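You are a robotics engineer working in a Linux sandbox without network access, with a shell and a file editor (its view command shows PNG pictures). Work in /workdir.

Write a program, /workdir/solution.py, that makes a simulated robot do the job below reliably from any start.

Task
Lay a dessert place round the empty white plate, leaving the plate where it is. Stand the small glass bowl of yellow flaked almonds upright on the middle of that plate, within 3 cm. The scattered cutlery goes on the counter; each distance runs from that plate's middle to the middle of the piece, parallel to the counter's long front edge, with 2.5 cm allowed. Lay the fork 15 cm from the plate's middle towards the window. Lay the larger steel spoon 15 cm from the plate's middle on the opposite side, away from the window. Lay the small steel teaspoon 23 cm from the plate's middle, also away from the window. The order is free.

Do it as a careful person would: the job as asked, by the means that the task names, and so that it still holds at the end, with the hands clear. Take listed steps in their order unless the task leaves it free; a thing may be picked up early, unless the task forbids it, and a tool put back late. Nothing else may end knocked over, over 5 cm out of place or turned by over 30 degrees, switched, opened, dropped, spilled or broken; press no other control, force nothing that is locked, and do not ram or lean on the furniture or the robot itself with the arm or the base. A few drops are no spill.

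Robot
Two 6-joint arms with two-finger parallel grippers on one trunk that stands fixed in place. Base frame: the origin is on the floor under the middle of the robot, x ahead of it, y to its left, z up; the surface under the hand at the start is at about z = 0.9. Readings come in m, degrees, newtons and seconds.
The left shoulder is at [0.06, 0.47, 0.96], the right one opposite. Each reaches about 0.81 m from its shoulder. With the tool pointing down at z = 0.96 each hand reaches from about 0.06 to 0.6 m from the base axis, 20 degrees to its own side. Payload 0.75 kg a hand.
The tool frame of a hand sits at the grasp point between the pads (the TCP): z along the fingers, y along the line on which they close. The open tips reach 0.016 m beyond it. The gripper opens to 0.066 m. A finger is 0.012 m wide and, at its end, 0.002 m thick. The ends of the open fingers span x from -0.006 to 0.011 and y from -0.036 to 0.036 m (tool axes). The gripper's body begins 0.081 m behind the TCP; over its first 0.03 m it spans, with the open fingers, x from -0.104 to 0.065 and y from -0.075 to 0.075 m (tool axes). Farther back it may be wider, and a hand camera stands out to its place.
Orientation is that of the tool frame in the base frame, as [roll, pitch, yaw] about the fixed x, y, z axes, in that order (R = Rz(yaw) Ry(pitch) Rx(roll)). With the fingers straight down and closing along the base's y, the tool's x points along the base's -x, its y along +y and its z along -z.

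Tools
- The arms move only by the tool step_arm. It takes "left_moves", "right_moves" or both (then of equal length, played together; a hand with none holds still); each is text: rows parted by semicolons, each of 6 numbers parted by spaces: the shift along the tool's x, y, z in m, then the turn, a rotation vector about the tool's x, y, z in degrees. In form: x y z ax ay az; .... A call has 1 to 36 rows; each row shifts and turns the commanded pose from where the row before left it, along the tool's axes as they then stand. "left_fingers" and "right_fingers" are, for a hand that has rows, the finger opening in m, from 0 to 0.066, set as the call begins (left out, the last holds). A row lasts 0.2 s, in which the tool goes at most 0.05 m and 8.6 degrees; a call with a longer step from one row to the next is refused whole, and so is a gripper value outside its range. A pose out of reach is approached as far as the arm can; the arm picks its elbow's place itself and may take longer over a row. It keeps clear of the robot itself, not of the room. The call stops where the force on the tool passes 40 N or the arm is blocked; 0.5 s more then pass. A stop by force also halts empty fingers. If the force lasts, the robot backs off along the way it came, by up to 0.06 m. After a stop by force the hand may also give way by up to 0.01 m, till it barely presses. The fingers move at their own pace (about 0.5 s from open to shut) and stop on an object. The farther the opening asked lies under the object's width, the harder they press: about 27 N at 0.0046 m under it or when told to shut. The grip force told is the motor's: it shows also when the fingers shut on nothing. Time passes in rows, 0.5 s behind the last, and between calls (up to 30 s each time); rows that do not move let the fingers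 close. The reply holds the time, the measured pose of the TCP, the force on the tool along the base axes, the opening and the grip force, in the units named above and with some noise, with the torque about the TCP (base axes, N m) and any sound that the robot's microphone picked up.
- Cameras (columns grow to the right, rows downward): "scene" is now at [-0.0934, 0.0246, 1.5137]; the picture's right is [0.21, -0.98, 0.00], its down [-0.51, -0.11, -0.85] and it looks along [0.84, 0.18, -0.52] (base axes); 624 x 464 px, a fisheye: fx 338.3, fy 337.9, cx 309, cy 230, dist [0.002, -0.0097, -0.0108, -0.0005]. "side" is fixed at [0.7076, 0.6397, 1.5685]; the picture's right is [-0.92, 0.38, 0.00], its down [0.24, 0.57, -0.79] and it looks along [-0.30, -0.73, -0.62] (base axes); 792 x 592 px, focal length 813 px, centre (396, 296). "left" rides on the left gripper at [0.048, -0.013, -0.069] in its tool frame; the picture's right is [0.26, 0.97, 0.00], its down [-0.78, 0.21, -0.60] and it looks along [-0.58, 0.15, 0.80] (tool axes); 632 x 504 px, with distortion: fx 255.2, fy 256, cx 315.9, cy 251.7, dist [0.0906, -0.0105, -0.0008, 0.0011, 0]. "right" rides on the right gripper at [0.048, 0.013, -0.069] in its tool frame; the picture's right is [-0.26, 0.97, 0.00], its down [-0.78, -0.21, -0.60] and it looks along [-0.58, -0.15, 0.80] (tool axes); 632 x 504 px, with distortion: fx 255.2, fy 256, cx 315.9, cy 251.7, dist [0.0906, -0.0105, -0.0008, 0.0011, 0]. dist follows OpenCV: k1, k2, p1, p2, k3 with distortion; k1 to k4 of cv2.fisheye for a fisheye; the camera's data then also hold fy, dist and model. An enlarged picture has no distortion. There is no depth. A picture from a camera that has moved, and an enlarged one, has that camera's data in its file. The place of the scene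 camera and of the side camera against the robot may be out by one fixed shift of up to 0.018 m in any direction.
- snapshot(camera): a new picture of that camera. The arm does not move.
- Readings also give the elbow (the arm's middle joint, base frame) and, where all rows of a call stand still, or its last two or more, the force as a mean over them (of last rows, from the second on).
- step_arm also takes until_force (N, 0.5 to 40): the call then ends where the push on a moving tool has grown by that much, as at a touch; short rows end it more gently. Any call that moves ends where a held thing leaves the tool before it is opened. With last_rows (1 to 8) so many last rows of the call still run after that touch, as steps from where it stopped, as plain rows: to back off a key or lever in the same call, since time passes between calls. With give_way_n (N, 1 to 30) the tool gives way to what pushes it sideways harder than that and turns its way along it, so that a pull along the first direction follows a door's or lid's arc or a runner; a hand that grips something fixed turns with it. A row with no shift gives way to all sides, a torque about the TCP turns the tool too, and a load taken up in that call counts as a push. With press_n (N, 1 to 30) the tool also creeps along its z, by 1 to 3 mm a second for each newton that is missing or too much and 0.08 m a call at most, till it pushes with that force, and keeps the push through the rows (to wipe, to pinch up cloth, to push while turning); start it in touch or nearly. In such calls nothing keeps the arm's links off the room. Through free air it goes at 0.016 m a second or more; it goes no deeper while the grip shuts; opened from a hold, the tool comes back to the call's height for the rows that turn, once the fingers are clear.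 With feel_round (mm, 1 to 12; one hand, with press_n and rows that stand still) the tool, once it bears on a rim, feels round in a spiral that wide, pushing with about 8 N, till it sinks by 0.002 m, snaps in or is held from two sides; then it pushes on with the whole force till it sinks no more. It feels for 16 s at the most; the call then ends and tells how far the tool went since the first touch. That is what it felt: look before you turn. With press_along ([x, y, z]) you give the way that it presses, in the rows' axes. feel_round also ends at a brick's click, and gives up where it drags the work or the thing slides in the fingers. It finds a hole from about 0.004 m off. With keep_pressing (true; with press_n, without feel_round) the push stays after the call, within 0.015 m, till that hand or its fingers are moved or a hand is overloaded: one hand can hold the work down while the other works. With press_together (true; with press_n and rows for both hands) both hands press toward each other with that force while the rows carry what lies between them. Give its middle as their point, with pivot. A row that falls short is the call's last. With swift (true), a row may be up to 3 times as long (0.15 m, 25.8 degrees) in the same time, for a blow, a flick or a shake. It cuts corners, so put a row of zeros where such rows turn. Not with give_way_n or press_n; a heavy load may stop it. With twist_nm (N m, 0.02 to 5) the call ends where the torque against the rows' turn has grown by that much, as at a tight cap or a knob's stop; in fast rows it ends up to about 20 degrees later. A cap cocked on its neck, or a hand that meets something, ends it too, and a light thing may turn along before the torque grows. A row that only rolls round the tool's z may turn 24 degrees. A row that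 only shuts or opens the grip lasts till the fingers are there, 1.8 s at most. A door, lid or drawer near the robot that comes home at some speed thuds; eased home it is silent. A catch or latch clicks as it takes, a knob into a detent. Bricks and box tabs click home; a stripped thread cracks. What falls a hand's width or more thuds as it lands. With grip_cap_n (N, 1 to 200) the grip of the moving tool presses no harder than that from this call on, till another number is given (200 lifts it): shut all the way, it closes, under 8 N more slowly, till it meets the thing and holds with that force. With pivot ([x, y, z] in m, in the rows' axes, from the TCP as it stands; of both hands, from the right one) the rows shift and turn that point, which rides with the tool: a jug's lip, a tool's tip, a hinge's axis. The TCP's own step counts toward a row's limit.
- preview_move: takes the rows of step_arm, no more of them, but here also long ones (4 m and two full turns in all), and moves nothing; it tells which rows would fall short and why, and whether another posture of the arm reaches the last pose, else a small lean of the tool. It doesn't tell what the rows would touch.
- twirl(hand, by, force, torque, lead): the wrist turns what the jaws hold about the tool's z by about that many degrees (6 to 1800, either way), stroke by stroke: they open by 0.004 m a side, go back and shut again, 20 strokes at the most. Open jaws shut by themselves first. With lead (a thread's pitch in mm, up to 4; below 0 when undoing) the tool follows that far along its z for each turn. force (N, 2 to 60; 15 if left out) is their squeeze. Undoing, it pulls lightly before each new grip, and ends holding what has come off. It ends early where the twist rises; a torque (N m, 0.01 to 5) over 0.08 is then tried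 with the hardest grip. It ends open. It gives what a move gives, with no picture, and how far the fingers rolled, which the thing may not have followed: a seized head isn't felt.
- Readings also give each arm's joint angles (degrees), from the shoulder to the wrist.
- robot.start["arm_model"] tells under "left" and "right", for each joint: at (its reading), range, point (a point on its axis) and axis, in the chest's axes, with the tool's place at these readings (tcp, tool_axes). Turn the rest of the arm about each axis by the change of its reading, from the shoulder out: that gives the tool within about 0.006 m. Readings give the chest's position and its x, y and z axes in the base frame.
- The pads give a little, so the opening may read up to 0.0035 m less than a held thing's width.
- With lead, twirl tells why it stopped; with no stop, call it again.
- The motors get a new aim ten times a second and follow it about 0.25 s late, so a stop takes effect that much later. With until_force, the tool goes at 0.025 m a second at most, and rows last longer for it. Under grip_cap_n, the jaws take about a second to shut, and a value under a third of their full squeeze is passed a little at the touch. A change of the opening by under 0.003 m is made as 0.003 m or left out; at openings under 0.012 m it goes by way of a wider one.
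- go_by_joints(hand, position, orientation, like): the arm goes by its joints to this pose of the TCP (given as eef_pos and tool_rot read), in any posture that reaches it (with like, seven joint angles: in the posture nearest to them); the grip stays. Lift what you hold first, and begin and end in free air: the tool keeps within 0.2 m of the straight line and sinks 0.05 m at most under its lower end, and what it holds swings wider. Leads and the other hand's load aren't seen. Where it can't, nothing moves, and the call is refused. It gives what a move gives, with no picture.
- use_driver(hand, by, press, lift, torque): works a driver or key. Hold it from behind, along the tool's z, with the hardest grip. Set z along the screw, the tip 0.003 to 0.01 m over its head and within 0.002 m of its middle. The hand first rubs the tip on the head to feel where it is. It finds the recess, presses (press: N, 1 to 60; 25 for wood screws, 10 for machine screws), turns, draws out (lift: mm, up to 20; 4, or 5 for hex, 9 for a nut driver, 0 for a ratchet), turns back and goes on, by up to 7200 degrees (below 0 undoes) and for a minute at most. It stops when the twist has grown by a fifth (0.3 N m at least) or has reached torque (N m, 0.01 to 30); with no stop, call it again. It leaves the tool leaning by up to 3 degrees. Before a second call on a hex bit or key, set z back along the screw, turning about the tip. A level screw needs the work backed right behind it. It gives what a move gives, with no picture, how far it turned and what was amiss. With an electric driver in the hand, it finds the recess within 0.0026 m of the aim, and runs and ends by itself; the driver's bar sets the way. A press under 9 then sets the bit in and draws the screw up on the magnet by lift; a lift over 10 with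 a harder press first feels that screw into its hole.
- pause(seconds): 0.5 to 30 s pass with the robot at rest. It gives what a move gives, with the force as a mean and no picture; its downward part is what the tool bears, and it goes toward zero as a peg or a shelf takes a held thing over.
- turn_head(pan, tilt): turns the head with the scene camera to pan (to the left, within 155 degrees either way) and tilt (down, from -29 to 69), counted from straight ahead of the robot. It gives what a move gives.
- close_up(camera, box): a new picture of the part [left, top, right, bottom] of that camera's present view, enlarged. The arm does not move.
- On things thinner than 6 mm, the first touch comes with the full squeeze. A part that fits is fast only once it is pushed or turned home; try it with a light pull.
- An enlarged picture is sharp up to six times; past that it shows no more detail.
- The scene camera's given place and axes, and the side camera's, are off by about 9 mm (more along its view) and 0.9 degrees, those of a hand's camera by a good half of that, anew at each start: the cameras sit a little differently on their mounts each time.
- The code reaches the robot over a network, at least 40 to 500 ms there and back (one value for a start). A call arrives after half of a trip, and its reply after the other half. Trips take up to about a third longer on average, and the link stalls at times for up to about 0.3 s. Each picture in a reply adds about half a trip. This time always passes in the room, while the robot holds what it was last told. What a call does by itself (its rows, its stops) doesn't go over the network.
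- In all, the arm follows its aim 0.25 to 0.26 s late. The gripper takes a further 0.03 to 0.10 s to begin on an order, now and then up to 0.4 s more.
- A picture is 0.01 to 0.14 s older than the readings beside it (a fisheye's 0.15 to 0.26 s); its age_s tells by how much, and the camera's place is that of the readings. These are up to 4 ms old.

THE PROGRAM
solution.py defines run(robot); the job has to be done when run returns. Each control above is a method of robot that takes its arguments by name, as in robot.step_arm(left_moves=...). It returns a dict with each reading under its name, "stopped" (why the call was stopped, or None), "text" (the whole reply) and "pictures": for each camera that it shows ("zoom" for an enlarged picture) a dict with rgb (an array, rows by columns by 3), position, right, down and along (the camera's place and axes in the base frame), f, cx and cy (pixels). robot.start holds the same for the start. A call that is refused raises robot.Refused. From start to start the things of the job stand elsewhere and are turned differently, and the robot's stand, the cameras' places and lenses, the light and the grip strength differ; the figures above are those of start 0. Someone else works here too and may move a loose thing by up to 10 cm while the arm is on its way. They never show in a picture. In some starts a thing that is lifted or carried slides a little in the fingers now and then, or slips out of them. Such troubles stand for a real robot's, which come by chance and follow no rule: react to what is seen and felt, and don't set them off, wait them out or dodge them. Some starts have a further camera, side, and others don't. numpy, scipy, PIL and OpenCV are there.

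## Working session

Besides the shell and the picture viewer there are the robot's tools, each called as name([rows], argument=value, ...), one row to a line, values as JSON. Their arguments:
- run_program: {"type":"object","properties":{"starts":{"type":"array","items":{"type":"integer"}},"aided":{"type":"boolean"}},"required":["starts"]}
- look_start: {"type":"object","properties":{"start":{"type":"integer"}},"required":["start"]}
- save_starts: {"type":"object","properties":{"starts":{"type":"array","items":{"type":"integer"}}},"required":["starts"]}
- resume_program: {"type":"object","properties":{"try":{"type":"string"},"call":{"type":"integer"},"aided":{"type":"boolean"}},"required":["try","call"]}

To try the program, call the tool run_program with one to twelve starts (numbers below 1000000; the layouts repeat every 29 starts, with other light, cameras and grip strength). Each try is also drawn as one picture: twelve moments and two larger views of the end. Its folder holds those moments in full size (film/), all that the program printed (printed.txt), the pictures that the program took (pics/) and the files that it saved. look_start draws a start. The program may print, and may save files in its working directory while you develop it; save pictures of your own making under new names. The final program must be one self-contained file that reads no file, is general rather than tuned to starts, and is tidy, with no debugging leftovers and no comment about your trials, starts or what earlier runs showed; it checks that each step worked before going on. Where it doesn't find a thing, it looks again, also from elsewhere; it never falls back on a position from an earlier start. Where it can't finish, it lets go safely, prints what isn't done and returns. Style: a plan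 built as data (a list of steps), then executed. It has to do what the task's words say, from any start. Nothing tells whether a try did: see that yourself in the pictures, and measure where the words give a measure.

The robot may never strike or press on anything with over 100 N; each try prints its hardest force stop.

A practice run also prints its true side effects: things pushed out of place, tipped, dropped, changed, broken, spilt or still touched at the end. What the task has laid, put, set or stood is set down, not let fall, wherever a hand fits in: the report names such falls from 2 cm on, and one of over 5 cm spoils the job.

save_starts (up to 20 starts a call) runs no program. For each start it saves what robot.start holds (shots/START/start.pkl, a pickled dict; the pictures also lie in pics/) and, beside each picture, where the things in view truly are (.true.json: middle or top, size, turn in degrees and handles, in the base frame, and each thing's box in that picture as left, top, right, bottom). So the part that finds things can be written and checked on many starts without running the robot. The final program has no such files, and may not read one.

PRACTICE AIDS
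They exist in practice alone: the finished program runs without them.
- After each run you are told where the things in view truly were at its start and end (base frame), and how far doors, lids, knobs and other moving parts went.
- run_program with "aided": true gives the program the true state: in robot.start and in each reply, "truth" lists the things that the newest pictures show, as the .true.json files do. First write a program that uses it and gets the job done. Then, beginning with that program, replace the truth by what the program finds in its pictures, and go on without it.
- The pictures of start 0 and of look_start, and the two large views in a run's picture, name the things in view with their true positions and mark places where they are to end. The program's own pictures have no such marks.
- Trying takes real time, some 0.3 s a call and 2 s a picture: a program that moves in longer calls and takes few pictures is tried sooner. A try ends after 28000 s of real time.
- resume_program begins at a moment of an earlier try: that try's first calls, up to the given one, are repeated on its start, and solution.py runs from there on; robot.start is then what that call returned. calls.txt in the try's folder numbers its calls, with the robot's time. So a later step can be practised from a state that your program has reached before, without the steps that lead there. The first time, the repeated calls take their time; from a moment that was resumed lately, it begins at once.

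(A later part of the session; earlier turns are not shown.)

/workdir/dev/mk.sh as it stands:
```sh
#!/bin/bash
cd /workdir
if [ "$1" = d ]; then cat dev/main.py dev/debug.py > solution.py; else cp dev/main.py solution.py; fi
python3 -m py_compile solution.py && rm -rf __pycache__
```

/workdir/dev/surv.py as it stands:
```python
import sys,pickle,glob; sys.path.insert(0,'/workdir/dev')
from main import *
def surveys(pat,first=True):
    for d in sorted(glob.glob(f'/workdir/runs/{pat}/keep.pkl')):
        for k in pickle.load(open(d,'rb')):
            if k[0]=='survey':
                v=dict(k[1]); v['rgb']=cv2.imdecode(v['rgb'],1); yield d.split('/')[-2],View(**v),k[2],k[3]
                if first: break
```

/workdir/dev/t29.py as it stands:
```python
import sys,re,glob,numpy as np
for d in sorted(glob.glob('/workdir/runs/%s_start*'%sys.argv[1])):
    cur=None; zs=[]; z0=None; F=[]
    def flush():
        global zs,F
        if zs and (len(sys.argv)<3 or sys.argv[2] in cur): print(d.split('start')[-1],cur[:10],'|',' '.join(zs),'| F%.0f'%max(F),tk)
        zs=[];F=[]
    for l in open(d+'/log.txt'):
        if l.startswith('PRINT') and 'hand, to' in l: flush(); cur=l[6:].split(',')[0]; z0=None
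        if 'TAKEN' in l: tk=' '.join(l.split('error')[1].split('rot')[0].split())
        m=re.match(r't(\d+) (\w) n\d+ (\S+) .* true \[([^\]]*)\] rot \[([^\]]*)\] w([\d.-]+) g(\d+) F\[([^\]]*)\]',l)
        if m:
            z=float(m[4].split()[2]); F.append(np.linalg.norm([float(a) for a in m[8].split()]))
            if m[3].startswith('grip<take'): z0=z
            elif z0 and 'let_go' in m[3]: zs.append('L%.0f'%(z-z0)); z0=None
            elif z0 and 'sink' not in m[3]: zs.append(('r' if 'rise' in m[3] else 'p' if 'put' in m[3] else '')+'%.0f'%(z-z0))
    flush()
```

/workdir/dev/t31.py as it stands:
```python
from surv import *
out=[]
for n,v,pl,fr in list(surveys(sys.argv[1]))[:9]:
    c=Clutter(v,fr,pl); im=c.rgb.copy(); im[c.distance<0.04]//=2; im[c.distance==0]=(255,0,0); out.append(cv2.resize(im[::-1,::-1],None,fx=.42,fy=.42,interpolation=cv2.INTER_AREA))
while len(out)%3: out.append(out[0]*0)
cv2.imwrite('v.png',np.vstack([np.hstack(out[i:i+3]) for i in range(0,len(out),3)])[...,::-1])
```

View /workdir/dev/v.png

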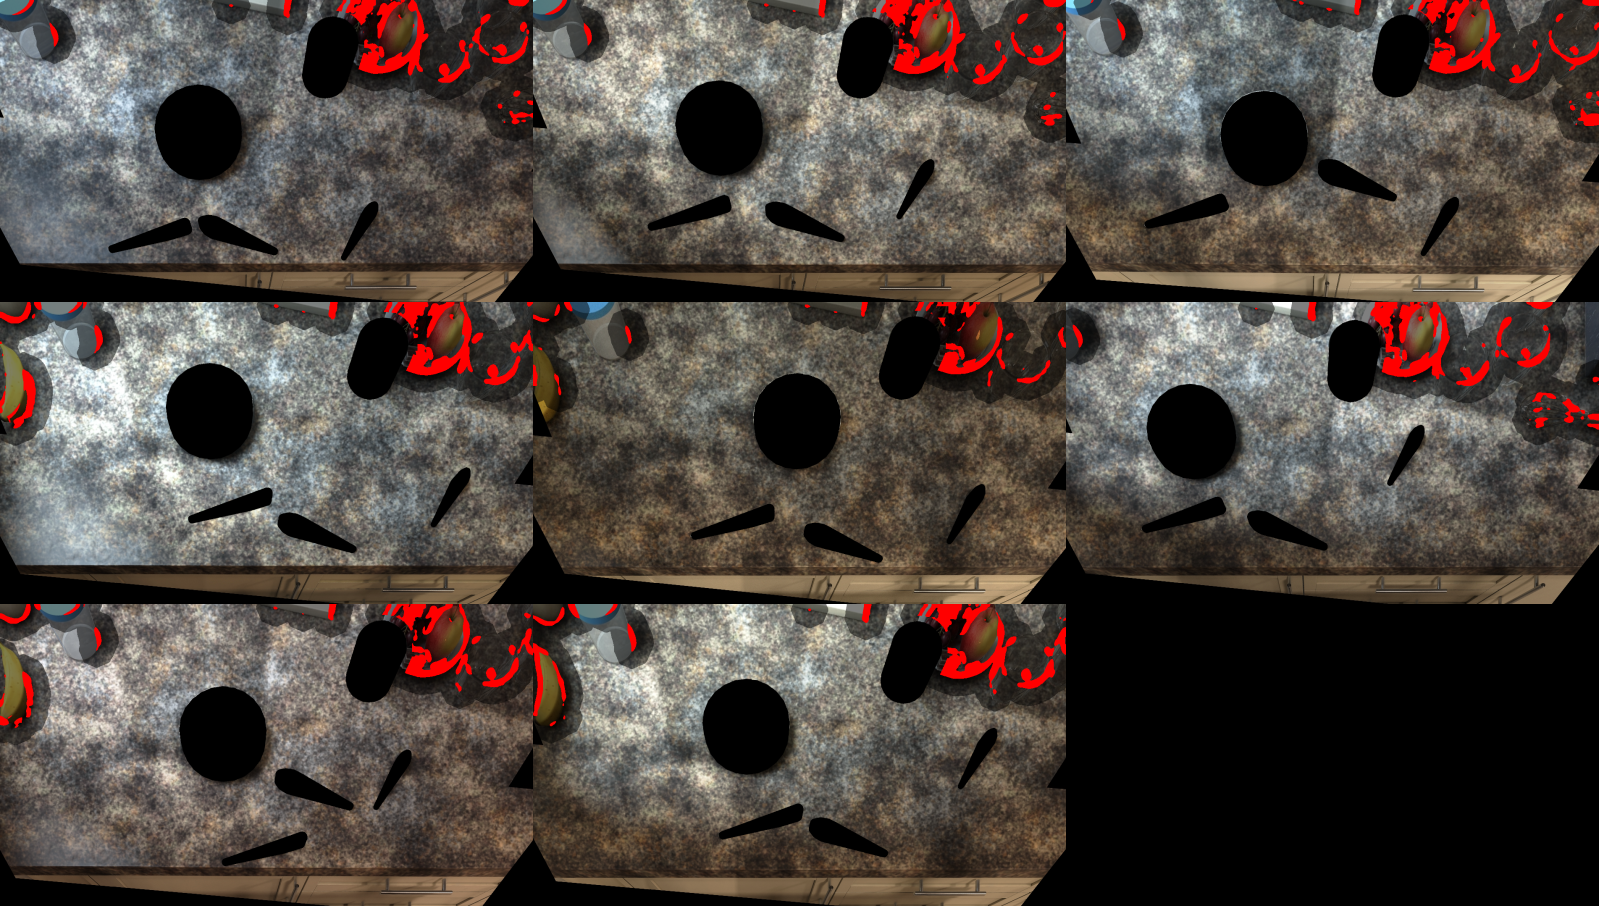

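```bash
cd /workdir/dev; ./mk.sh d
```

```text
(no output)
```

run_program(starts=[9,17,3,30,29,31,41,43])

```text
start 9: the program ran to its end; ended at 344 s after 253 calls; force stops 0; side effects: none; picture: runs/012_start9/film.png
truly, at the start (base frame, m): smoked glass bowl middle [0.689, -0.308, 0.926], turned -90.0 degrees; side plate middle [0.563, 0.063, 0.91], turned -90.0 degrees; fork middle [0.343, 0.036, 0.911], turned -75.0 degrees; kitchen counter top [0.685, -0.5, 0.9], turned -90.0 degrees; spoon middle [0.306, -0.18, 0.909], turned 70.0 degrees; teaspoon middle [0.494, -0.477, 0.907], turned -30.0 degrees
truly, at the end (base frame, m): smoked glass bowl middle [0.56, 0.062, 0.933], turned -24.0 degrees; side plate middle [0.563, 0.063, 0.91], turned -90.0 degrees; fork middle [0.566, 0.213, 0.911], turned 0.0 degrees; kitchen counter top [0.685, -0.5, 0.9], turned -90.0 degrees; spoon middle [0.563, -0.088, 0.909], turned -4.0 degrees; teaspoon middle [0.566, -0.167, 0.907], turned -1.0 degrees; banana middle [0.65, 0.52, 0.919], turned 0.0 degrees; window handle middle [0.524, 0.679, 1.447], turned to 0.0 degrees (shut 0.0, open 90.0)
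truly, parts that move: window handle turns from 0 (shut) to 90 (open) degrees: 0 at the start, 0 to 0 on the way, 0 at the end; top counter drawer slides from 0 (shut) to 475 (open) mm: 0 at the start, 0 to 0 on the way, 0 at the end; baking cupboard door turns from 0 (shut) to 108 (open) degrees: 0 at the start, 0 to 0 on the way, 0 at the end
bowl: right hand, to x 0.563, y 0.059
fork: left hand, to x 0.563, y 0.209
spoon: right hand, to x 0.563, y -0.091
teaspoon: right hand, to x 0.563, y -0.171
done: the place is laid

start 17: the program ran to its end; ended at 540 s after 350 calls; force stops 0; side effects: none; picture: runs/012_start17/film.png
truly, at the start (base frame, m): smoked glass bowl middle [0.689, -0.308, 0.926], turned -90.0 degrees; side plate middle [0.59, 0.069, 0.91], turned -90.0 degrees; fork middle [0.373, 0.028, 0.911], turned -75.0 degrees; kitchen counter top [0.685, -0.5, 0.9], turned -90.0 degrees; spoon middle [0.309, -0.185, 0.909], turned 70.0 degrees; teaspoon middle [0.394, -0.491, 0.907], turned -30.0 degrees; whisk middle [0.575, -0.83, 0.927], turned 86.0 degrees; wooden spoon middle [0.517, -1.07, 0.908], turned 92.0 degrees
truly, at the end (base frame, m): smoked glass bowl middle [0.599, 0.069, 0.933], turned 70.0 degrees; side plate middle [0.59, 0.069, 0.91], turned -90.0 degrees; fork middle [0.588, 0.216, 0.911], turned 0.0 degrees; kitchen counter top [0.685, -0.5, 0.9], turned -90.0 degrees; spoon middle [0.597, -0.08, 0.909], turned -1.0 degrees; teaspoon middle [0.594, -0.159, 0.907], turned 0.0 degrees; banana middle [0.65, 0.52, 0.919], turned 0.0 degrees; window handle middle [0.524, 0.679, 1.447], turned to 0.0 degrees (shut 0.0, open 90.0)
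truly, parts that move: top counter drawer slides from 0 (shut) to 475 (open) mm: 0 at the start, 0 to 0 on the way, 0 at the end; baking cupboard door turns from 0 (shut) to 108 (open) degrees: 0 at the start, 0 to 0 on the way, 0 at the end; window handle turns from 0 (shut) to 90 (open) degrees: 0 at the start, 0 to 0 on the way, 0 at the end; second counter drawer slides from 0 (shut) to 475 (open) mm: 0 at the start, 0 to 0 on the way, 0 at the end
bowl: right hand, to x 0.340, y 0.210
bowl: left hand, to x 0.595, y 0.068
fork: left hand, to x 0.595, y 0.218
spoon: right hand, to x 0.595, y -0.082
teaspoon: right hand, to x 0.595, y -0.162
setback: the right arm stopped: stopped in row 2 (right hand): the held thing left the tool; the commanded pose is now the measured one
teaspoon: right hand, to x 0.594, y -0.162
done: the place is laid

start 3: the program ran to its end; ended at 616 s after 482 calls; force stops 0; side effects: none; picture: runs/012_start3/film.png
truly, at the start (base frame, m): smoked glass bowl middle [0.689, -0.108, 0.926], turned -90.0 degrees; side plate middle [0.548, 0.263, 0.91], turned -90.0 degrees; fork middle [0.354, 0.292, 0.911], turned -75.0 degrees; kitchen counter top [0.685, -0.3, 0.9], turned -90.0 degrees; spoon middle [0.317, 0.036, 0.909], turned 70.0 degrees; teaspoon middle [0.497, -0.237, 0.907], turned -30.0 degrees; whisk middle [0.575, -0.63, 0.927], turned 86.0 degrees; wooden spoon middle [0.517, -0.87, 0.908], turned 92.0 degrees; hob heat dial middle [0.669, -0.88, 0.937], turned to 210.0 degrees (shut 210.0, open 0.0); fluted glass bowl middle [0.7, -0.475, 0.928], turned -83.0 degrees
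truly, at the end (base frame, m): smoked glass bowl middle [0.547, 0.257, 0.933], turned -39.0 degrees; side plate middle [0.548, 0.263, 0.91], turned -90.0 degrees; fork middle [0.548, 0.414, 0.911], turned 0.0 degrees; kitchen counter top [0.685, -0.3, 0.9], turned -90.0 degrees; spoon middle [0.546, 0.106, 0.909], turned -17.0 degrees; teaspoon middle [0.552, 0.035, 0.907], turned 0.0 degrees; whisk middle [0.575, -0.63, 0.927], turned 86.0 degrees
truly, parts that move: hob heat dial turns from 210 (shut) to 0 (open) degrees: 210 at the start, 210 to 210 on the way, 210 at the end; top counter drawer slides from 0 (shut) to 475 (open) mm: 0 at the start, 0 to 0 on the way, 0 at the end; baking cupboard door turns from 0 (shut) to 108 (open) degrees: 0 at the start, 0 to 0 on the way, 0 at the end
bowl: right hand, to x 0.410, y -0.000
bowl: left hand, to x 0.547, y 0.265
fork: left hand, to x 0.547, y 0.415
spoon: left hand, to x 0.548, y 0.115
setback: the fingers missed the spoon
spoon: left hand, to x 0.548, y 0.115
setback: the spoon has rolled on to its edge in the fingers
spoon: left hand, to x 0.548, y 0.115
setback: the fingers missed the spoon
spoon: left hand, to x 0.548, y 0.115
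spoon: left hand, to x 0.548, y 0.115
setback: the fingers missed the spoon
spoon: left hand, to x 0.548, y 0.115
setback: the spoon has rolled on to its edge in the fingers
teaspoon: right hand, to x 0.548, y 0.035
done: the place is laid

start 30: the program ran to its end; ended at 737 s after 466 calls; force stops 11, the hardest at 40 N; side effects: none; picture: runs/012_start30/film.png
truly, at the start (base frame, m): smoked glass bowl middle [0.689, -0.208, 0.926], turned -90.0 degrees; side plate middle [0.547, 0.1, 0.91], turned -90.0 degrees; fork middle [0.305, 0.177, 0.911], turned -75.0 degrees; kitchen counter top [0.685, -0.4, 0.9], turned -90.0 degrees; spoon middle [0.318, -0.15, 0.909], turned 70.0 degrees; teaspoon middle [0.545, -0.321, 0.907], turned -30.0 degrees; top counter drawer middle [0.482, -0.4, 0.771], slid to 0.0 (shut 0.0, open 0.475); saffron box lid middle [0.697, -0.299, 0.93], turned -92.0 degrees
truly, at the end (base frame, m): smoked glass bowl middle [0.406, -0.176, 0.926], turned -38.0 degrees; side plate middle [0.547, 0.1, 0.91], turned -90.0 degrees; fork middle [0.305, 0.177, 0.911], turned -75.0 degrees; kitchen counter top [0.685, -0.4, 0.9], turned -90.0 degrees; spoon middle [0.318, -0.149, 0.909], turned 70.0 degrees; teaspoon middle [0.545, -0.321, 0.907], turned -30.0 degrees
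truly, parts that move: top counter drawer slides from 0 (shut) to 475 (open) mm: 0 at the start, 0 to 0 on the way, 0 at the end; second counter drawer slides from 0 (shut) to 475 (open) mm: 0 at the start, 0 to 0 on the way, 0 at the end

setback: the left arm stopped: stopped in row 2 (left hand): the force on the tool passed its limit at 40 N (the readings are from after the stop); the commanded pose is now the measured one
bowl: left hand, to x 0.553, y 0.101
setback: the left arm stopped: stopped in row 2 (left hand): the force on the tool passed its limit at 40 N (the readings are from after the stop); the commanded pose is now the measured one
setback: the left arm stopped: stopped in row 4 (left hand): the force on the tool passed its limit at 40 N (the readings are from after the stop); the commanded pose is now the measured one
bowl: right hand, to x 0.410, y -0.175
bowl: left hand, to x 0.553, y 0.101
setback: the left arm stopped: stopped in row 2 (left hand): the force on the tool passed its limit at 40 N (the readings are from after the stop); the commanded pose is now the measured one
setback: the left arm stopped: stopped in row 4 (left hand): the force on the tool passed its limit at 40 N (the readings are from after the stop); the commanded pose is now the measured one
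bowl: left hand, to x 0.553, y 0.101
setback: the bowl is not where it was
bowl: left hand, to x 0.553, y 0.101
setback: the left arm stopped: stopped in row 2 (left hand): the force on the tool passed its limit at 40 N (the readings are from after the stop); the commanded pose is now the measured one
setback: the left arm stopped: stopped in row 5 (left hand): the force on the tool passed its limit at 40 N (the readings are from after the stop); the commanded pose is now the measured one
bowl: left hand, to x 0.553, y 0.101
setback: the left arm stopped: stopped in row 2 (left hand): the force on the tool passed its limit at 40 N (the readings are from after the stop); the commanded pose is now the measured one
setback: the left arm stopped: stopped in row 5 (left hand): the force on the tool passed its limit at 40 N (the readings are from after the stop); the commanded pose is now the measured one
bowl: right hand, to x 0.410, y -0.175
bowl: left hand, to x 0.553, y 0.101
setback: the left arm stopped: stopped in row 2 (left hand): the force on the tool passed its limit at 40 N (the readings are from after the stop); the commanded pose is now the measured one
setback: the left arm stopped: stopped in row 4 (left hand): the force on the tool passed its limit at 40 N (the readings are from after the stop); the commanded pose is now the measured one
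not done, as not seen in place: bowl, fork, spoon, teaspoon

start 29: the program ran to its end; ended at 479 s after 379 calls; force stops 0; side effects: none; picture: runs/012_start29/film.png
truly, at the start (base frame, m): smoked glass bowl middle [0.689, -0.208, 0.926], turned -90.0 degrees; side plate middle [0.539, 0.091, 0.91], turned -90.0 degrees; fork middle [0.298, 0.214, 0.911], turned -75.0 degrees; kitchen counter top [0.685, -0.4, 0.9], turned -90.0 degrees; spoon middle [0.299, -0.004, 0.909], turned 70.0 degrees; teaspoon middle [0.31, -0.285, 0.907], turned -30.0 degrees; top counter drawer middle [0.482, -0.4, 0.771], slid to 0.0 (shut 0.0, open 0.475); saffron box lid middle [0.697, -0.299, 0.93], turned -92.0 degrees; saffron box middle [0.696, -0.298, 0.925], turned -92.0 degrees
truly, at the end (base frame, m): smoked glass bowl middle [0.542, 0.088, 0.933], turned -75.0 degrees; side plate middle [0.539, 0.091, 0.91], turned -90.0 degrees; fork middle [0.538, 0.24, 0.911], turned 0.0 degrees; kitchen counter top [0.685, -0.4, 0.9], turned -90.0 degrees; spoon middle [0.536, -0.048, 0.909], turned 17.0 degrees; teaspoon middle [0.54, -0.138, 0.907], turned 0.0 degrees; top counter drawer middle [0.482, -0.4, 0.771], slid to 0.0 (shut 0.0, open 0.475); fluted glass bowl middle [0.659, -0.443, 0.928], turned -90.0 degrees
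truly, parts that move: top counter drawer slides from 0 (shut) to 475 (open) mm: 0 at the start, 0 to 0 on the way, 0 at the end; baking cupboard door turns from 0 (shut) to 108 (open) degrees: 0 at the start, 0 to 0 on the way, 0 at the end; second counter drawer slides from 0 (shut) to 475 (open) mm: 0 at the start, 0 to 0 on the way, 0 at the end
bowl: right hand, to x 0.375, y -0.070
bowl: left hand, to x 0.542, y 0.093
fork: left hand, to x 0.543, y 0.243
spoon: right hand, to x 0.541, y -0.057
setback: the fingers missed the spoon
spoon: right hand, to x 0.541, y -0.057
setback: the spoon has rolled on to its edge in the fingers
spoon: right hand, to x 0.541, y -0.057
teaspoon: right hand, to x 0.540, y -0.137
done: the place is laid

start 31: the program ran to its end; ended at 359 s after 316 calls; force stops 1, the hardest at 40 N; side effects: none; picture: runs/012_start31/film.png
truly, at the start (base frame, m): smoked glass bowl middle [0.739, -0.258, 0.926], turned -90.0 degrees; side plate middle [0.593, 0.067, 0.91], turned -90.0 degrees; fork middle [0.372, 0.167, 0.911], turned -75.0 degrees; kitchen counter top [0.735, -0.45, 0.9], turned -90.0 degrees; spoon middle [0.358, -0.195, 0.909], turned 70.0 degrees; teaspoon middle [0.512, -0.312, 0.907], turned -30.0 degrees; whisk middle [0.625, -0.78, 0.927], turned 86.0 degrees; wooden spoon middle [0.567, -1.02, 0.908], turned 92.0 degrees
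truly, at the end (base frame, m): smoked glass bowl middle [0.599, 0.061, 0.933], turned 11.0 degrees; side plate middle [0.593, 0.067, 0.91], turned -90.0 degrees; fork middle [0.595, 0.218, 0.911], turned -1.0 degrees; kitchen counter top [0.735, -0.45, 0.9], turned -90.0 degrees; spoon middle [0.597, -0.079, 0.909], turned 2.0 degrees; teaspoon middle [0.595, -0.163, 0.907], turned -1.0 degrees
truly, parts that move: baking cupboard door turns from 0 (shut) to 108 (open) degrees: 0 at the start, 0 to 0 on the way, 0 at the end; top counter drawer slides from 0 (shut) to 475 (open) mm: 0 at the start, 0 to 0 on the way, 0 at the end; second counter drawer slides from 0 (shut) to 475 (open) mm: 0 at the start, 0 to 0 on the way, 0 at the end
fork: left hand, to x 0.592, y 0.216
bowl: right hand, to x 0.410, y -0.000
bowl: left hand, to x 0.591, y 0.066
setback: the left arm stopped: stopped in row 4 (left hand): the force on the tool passed its limit at 40 N (the readings are from after the stop); the commanded pose is now the measured one
spoon: right hand, to x 0.591, y -0.084
teaspoon: right hand, to x 0.590, y -0.164
done: the place is laid

start 41: the program ran to its end; ended at 479 s after 415 calls; force stops 1, the hardest at 40 N; side effects: none; picture: runs/012_start41/film.png
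truly, at the start (base frame, m): smoked glass bowl middle [0.689, -0.158, 0.926], turned -90.0 degrees; side plate middle [0.533, 0.248, 0.91], turned -90.0 degrees; fork middle [0.335, 0.228, 0.911], turned -75.0 degrees; kitchen counter top [0.685, -0.35, 0.9], turned -90.0 degrees; spoon middle [0.279, 0.013, 0.909], turned 70.0 degrees; teaspoon middle [0.468, -0.301, 0.907], turned -30.0 degrees; whisk middle [0.575, -0.68, 0.927], turned 86.0 degrees; wooden spoon middle [0.517, -0.92, 0.908], turned 92.0 degrees; fluted glass bowl middle [0.7, -0.525, 0.928], turned -83.0 degrees; hob heat dial middle [0.669, -0.93, 0.937], turned to 210.0 degrees (shut 210.0, open 0.0); fluted glass bowl middle [0.659, -0.393, 0.928], turned -90.0 degrees
truly, at the end (base frame, m): smoked glass bowl middle [0.531, 0.244, 0.933], turned -12.0 degrees; side plate middle [0.533, 0.248, 0.91], turned -90.0 degrees; fork middle [0.535, 0.399, 0.911], turned 0.0 degrees; kitchen counter top [0.685, -0.35, 0.9], turned -90.0 degrees; spoon middle [0.534, 0.096, 0.909], turned 0.0 degrees; teaspoon middle [0.536, 0.018, 0.907], turned 0.0 degrees; fluted glass bowl middle [0.659, -0.393, 0.928], turned -90.0 degrees; whisk middle [0.575, -0.68, 0.927], turned 86.0 degrees; top counter drawer middle [0.482, -0.35, 0.771], slid to 0.0 (shut 0.0, open 0.475)
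truly, parts that move: hob heat dial turns from 210 (shut) to 0 (open) degrees: 210 at the start, 210 to 210 on the way, 210 at the end; top counter drawer slides from 0 (shut) to 475 (open) mm: 0 at the start, 0 to 0 on the way, 0 at the end; baking cupboard door turns from 0 (shut) to 108 (open) degrees: 0 at the start, 0 to 0 on the way, 0 at the end; second counter drawer slides from 0 (shut) to 475 (open) mm: 0 at the start, 0 to 0 on the way, 0 at the end
bowl: right hand, to x 0.410, y -0.035
setback: the right arm stopped: stopped in row 2 (right hand): the force on the tool passed its limit at 40 N (the readings are from after the stop); the commanded pose is now the measured one
bowl: right hand, to x 0.410, y -0.035
bowl: left hand, to x 0.533, y 0.247
fork: left hand, to x 0.534, y 0.397
setback: the fork is not where it was
fork: left hand, to x 0.535, y 0.397
spoon: left hand, to x 0.534, y 0.097
teaspoon: right hand, to x 0.534, y 0.017
setback: the right arm stopped: stopped in row 1 (right hand): the held thing left the tool; the commanded pose is now the measured one
teaspoon: right hand, to x 0.534, y 0.017
done: the place is laid

start 43: the program ran to its end; ended at 326 s after 301 calls; force stops 1, the hardest at 40 N; side effects: none; picture: runs/012_start43/film.png
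truly, at the start (base frame, m): smoked glass bowl middle [0.689, -0.308, 0.926], turned -90.0 degrees; side plate middle [0.537, 0.09, 0.91], turned -90.0 degrees; fork middle [0.368, 0.155, 0.911], turned -75.0 degrees; kitchen counter top [0.685, -0.5, 0.9], turned -90.0 degrees; spoon middle [0.37, -0.112, 0.909], turned 70.0 degrees; teaspoon middle [0.485, -0.463, 0.907], turned -30.0 degrees; whisk middle [0.575, -0.83, 0.927], turned 86.0 degrees; wooden spoon middle [0.517, -1.07, 0.908], turned 92.0 degrees
truly, at the end (base frame, m): smoked glass bowl middle [0.536, 0.087, 0.933], turned 62.0 degrees; side plate middle [0.537, 0.09, 0.91], turned -90.0 degrees; fork middle [0.534, 0.241, 0.911], turned 1.0 degrees; kitchen counter top [0.685, -0.5, 0.9], turned -90.0 degrees; spoon middle [0.539, -0.059, 0.909], turned 0.0 degrees; teaspoon middle [0.536, -0.141, 0.907], turned 1.0 degrees; top counter drawer middle [0.482, -0.5, 0.771], slid to 0.0 (shut 0.0, open 0.475); window handle middle [0.524, 0.679, 1.447], turned to 0.0 degrees (shut 0.0, open 90.0); banana middle [0.65, 0.52, 0.919], turned 0.0 degrees; fluted glass bowl middle [0.659, -0.543, 0.928], turned -90.0 degrees
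truly, parts that move: window handle turns from 0 (shut) to 90 (open) degrees: 0 at the start, 0 to 0 on the way, 0 at the end; top counter drawer slides from 0 (shut) to 475 (open) mm: 0 at the start, 0 to 0 on the way, 0 at the end; baking cupboard door turns from 0 (shut) to 108 (open) degrees: 0 at the start, 0 to 0 on the way, 0 at the end
fork: left hand, to x 0.546, y 0.249
bowl: right hand, to x 0.340, y 0.070
bowl: left hand, to x 0.548, y 0.099
spoon: right hand, to x 0.551, y -0.051
setback: the right arm stopped: stopped in row 4 (right hand): the force on the tool passed its limit at 40 N (the readings are from after the stop); the commanded pose is now the measured one
teaspoon: right hand, to x 0.552, y -0.131
done: the place is laid
```

```bash
cd /workdir; ls; ls dev; wc -l dev/main.py
```

```text
dev
pics
runs
shots
solution.py
start0
base.py
callno.py
core0.py
data.py
debug.py
det.py
ed.py
exp1.py
kin.py
lay.py
main.py
mk.sh
mont.py
prep.py
runview.py
short.sh
surv.py
surveys.pkl
sv.py
t1.py
t10.py
t11.py
t12.py
t13.py
t14.py
t15.py
t16.py
t17.py
t18.py
t19.py
t2.py
t20.py
t21.py
t22.py
t23.py
t24.py
t25.py
t26.py
t27.py
t28.py
t29.py
t3.py
t30.py
t31.py
t4.py
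t5.py
t6.py
t7.py
t8.py
t9.py
v.png
v2.png
vis.py
1192 dev/main.py
```

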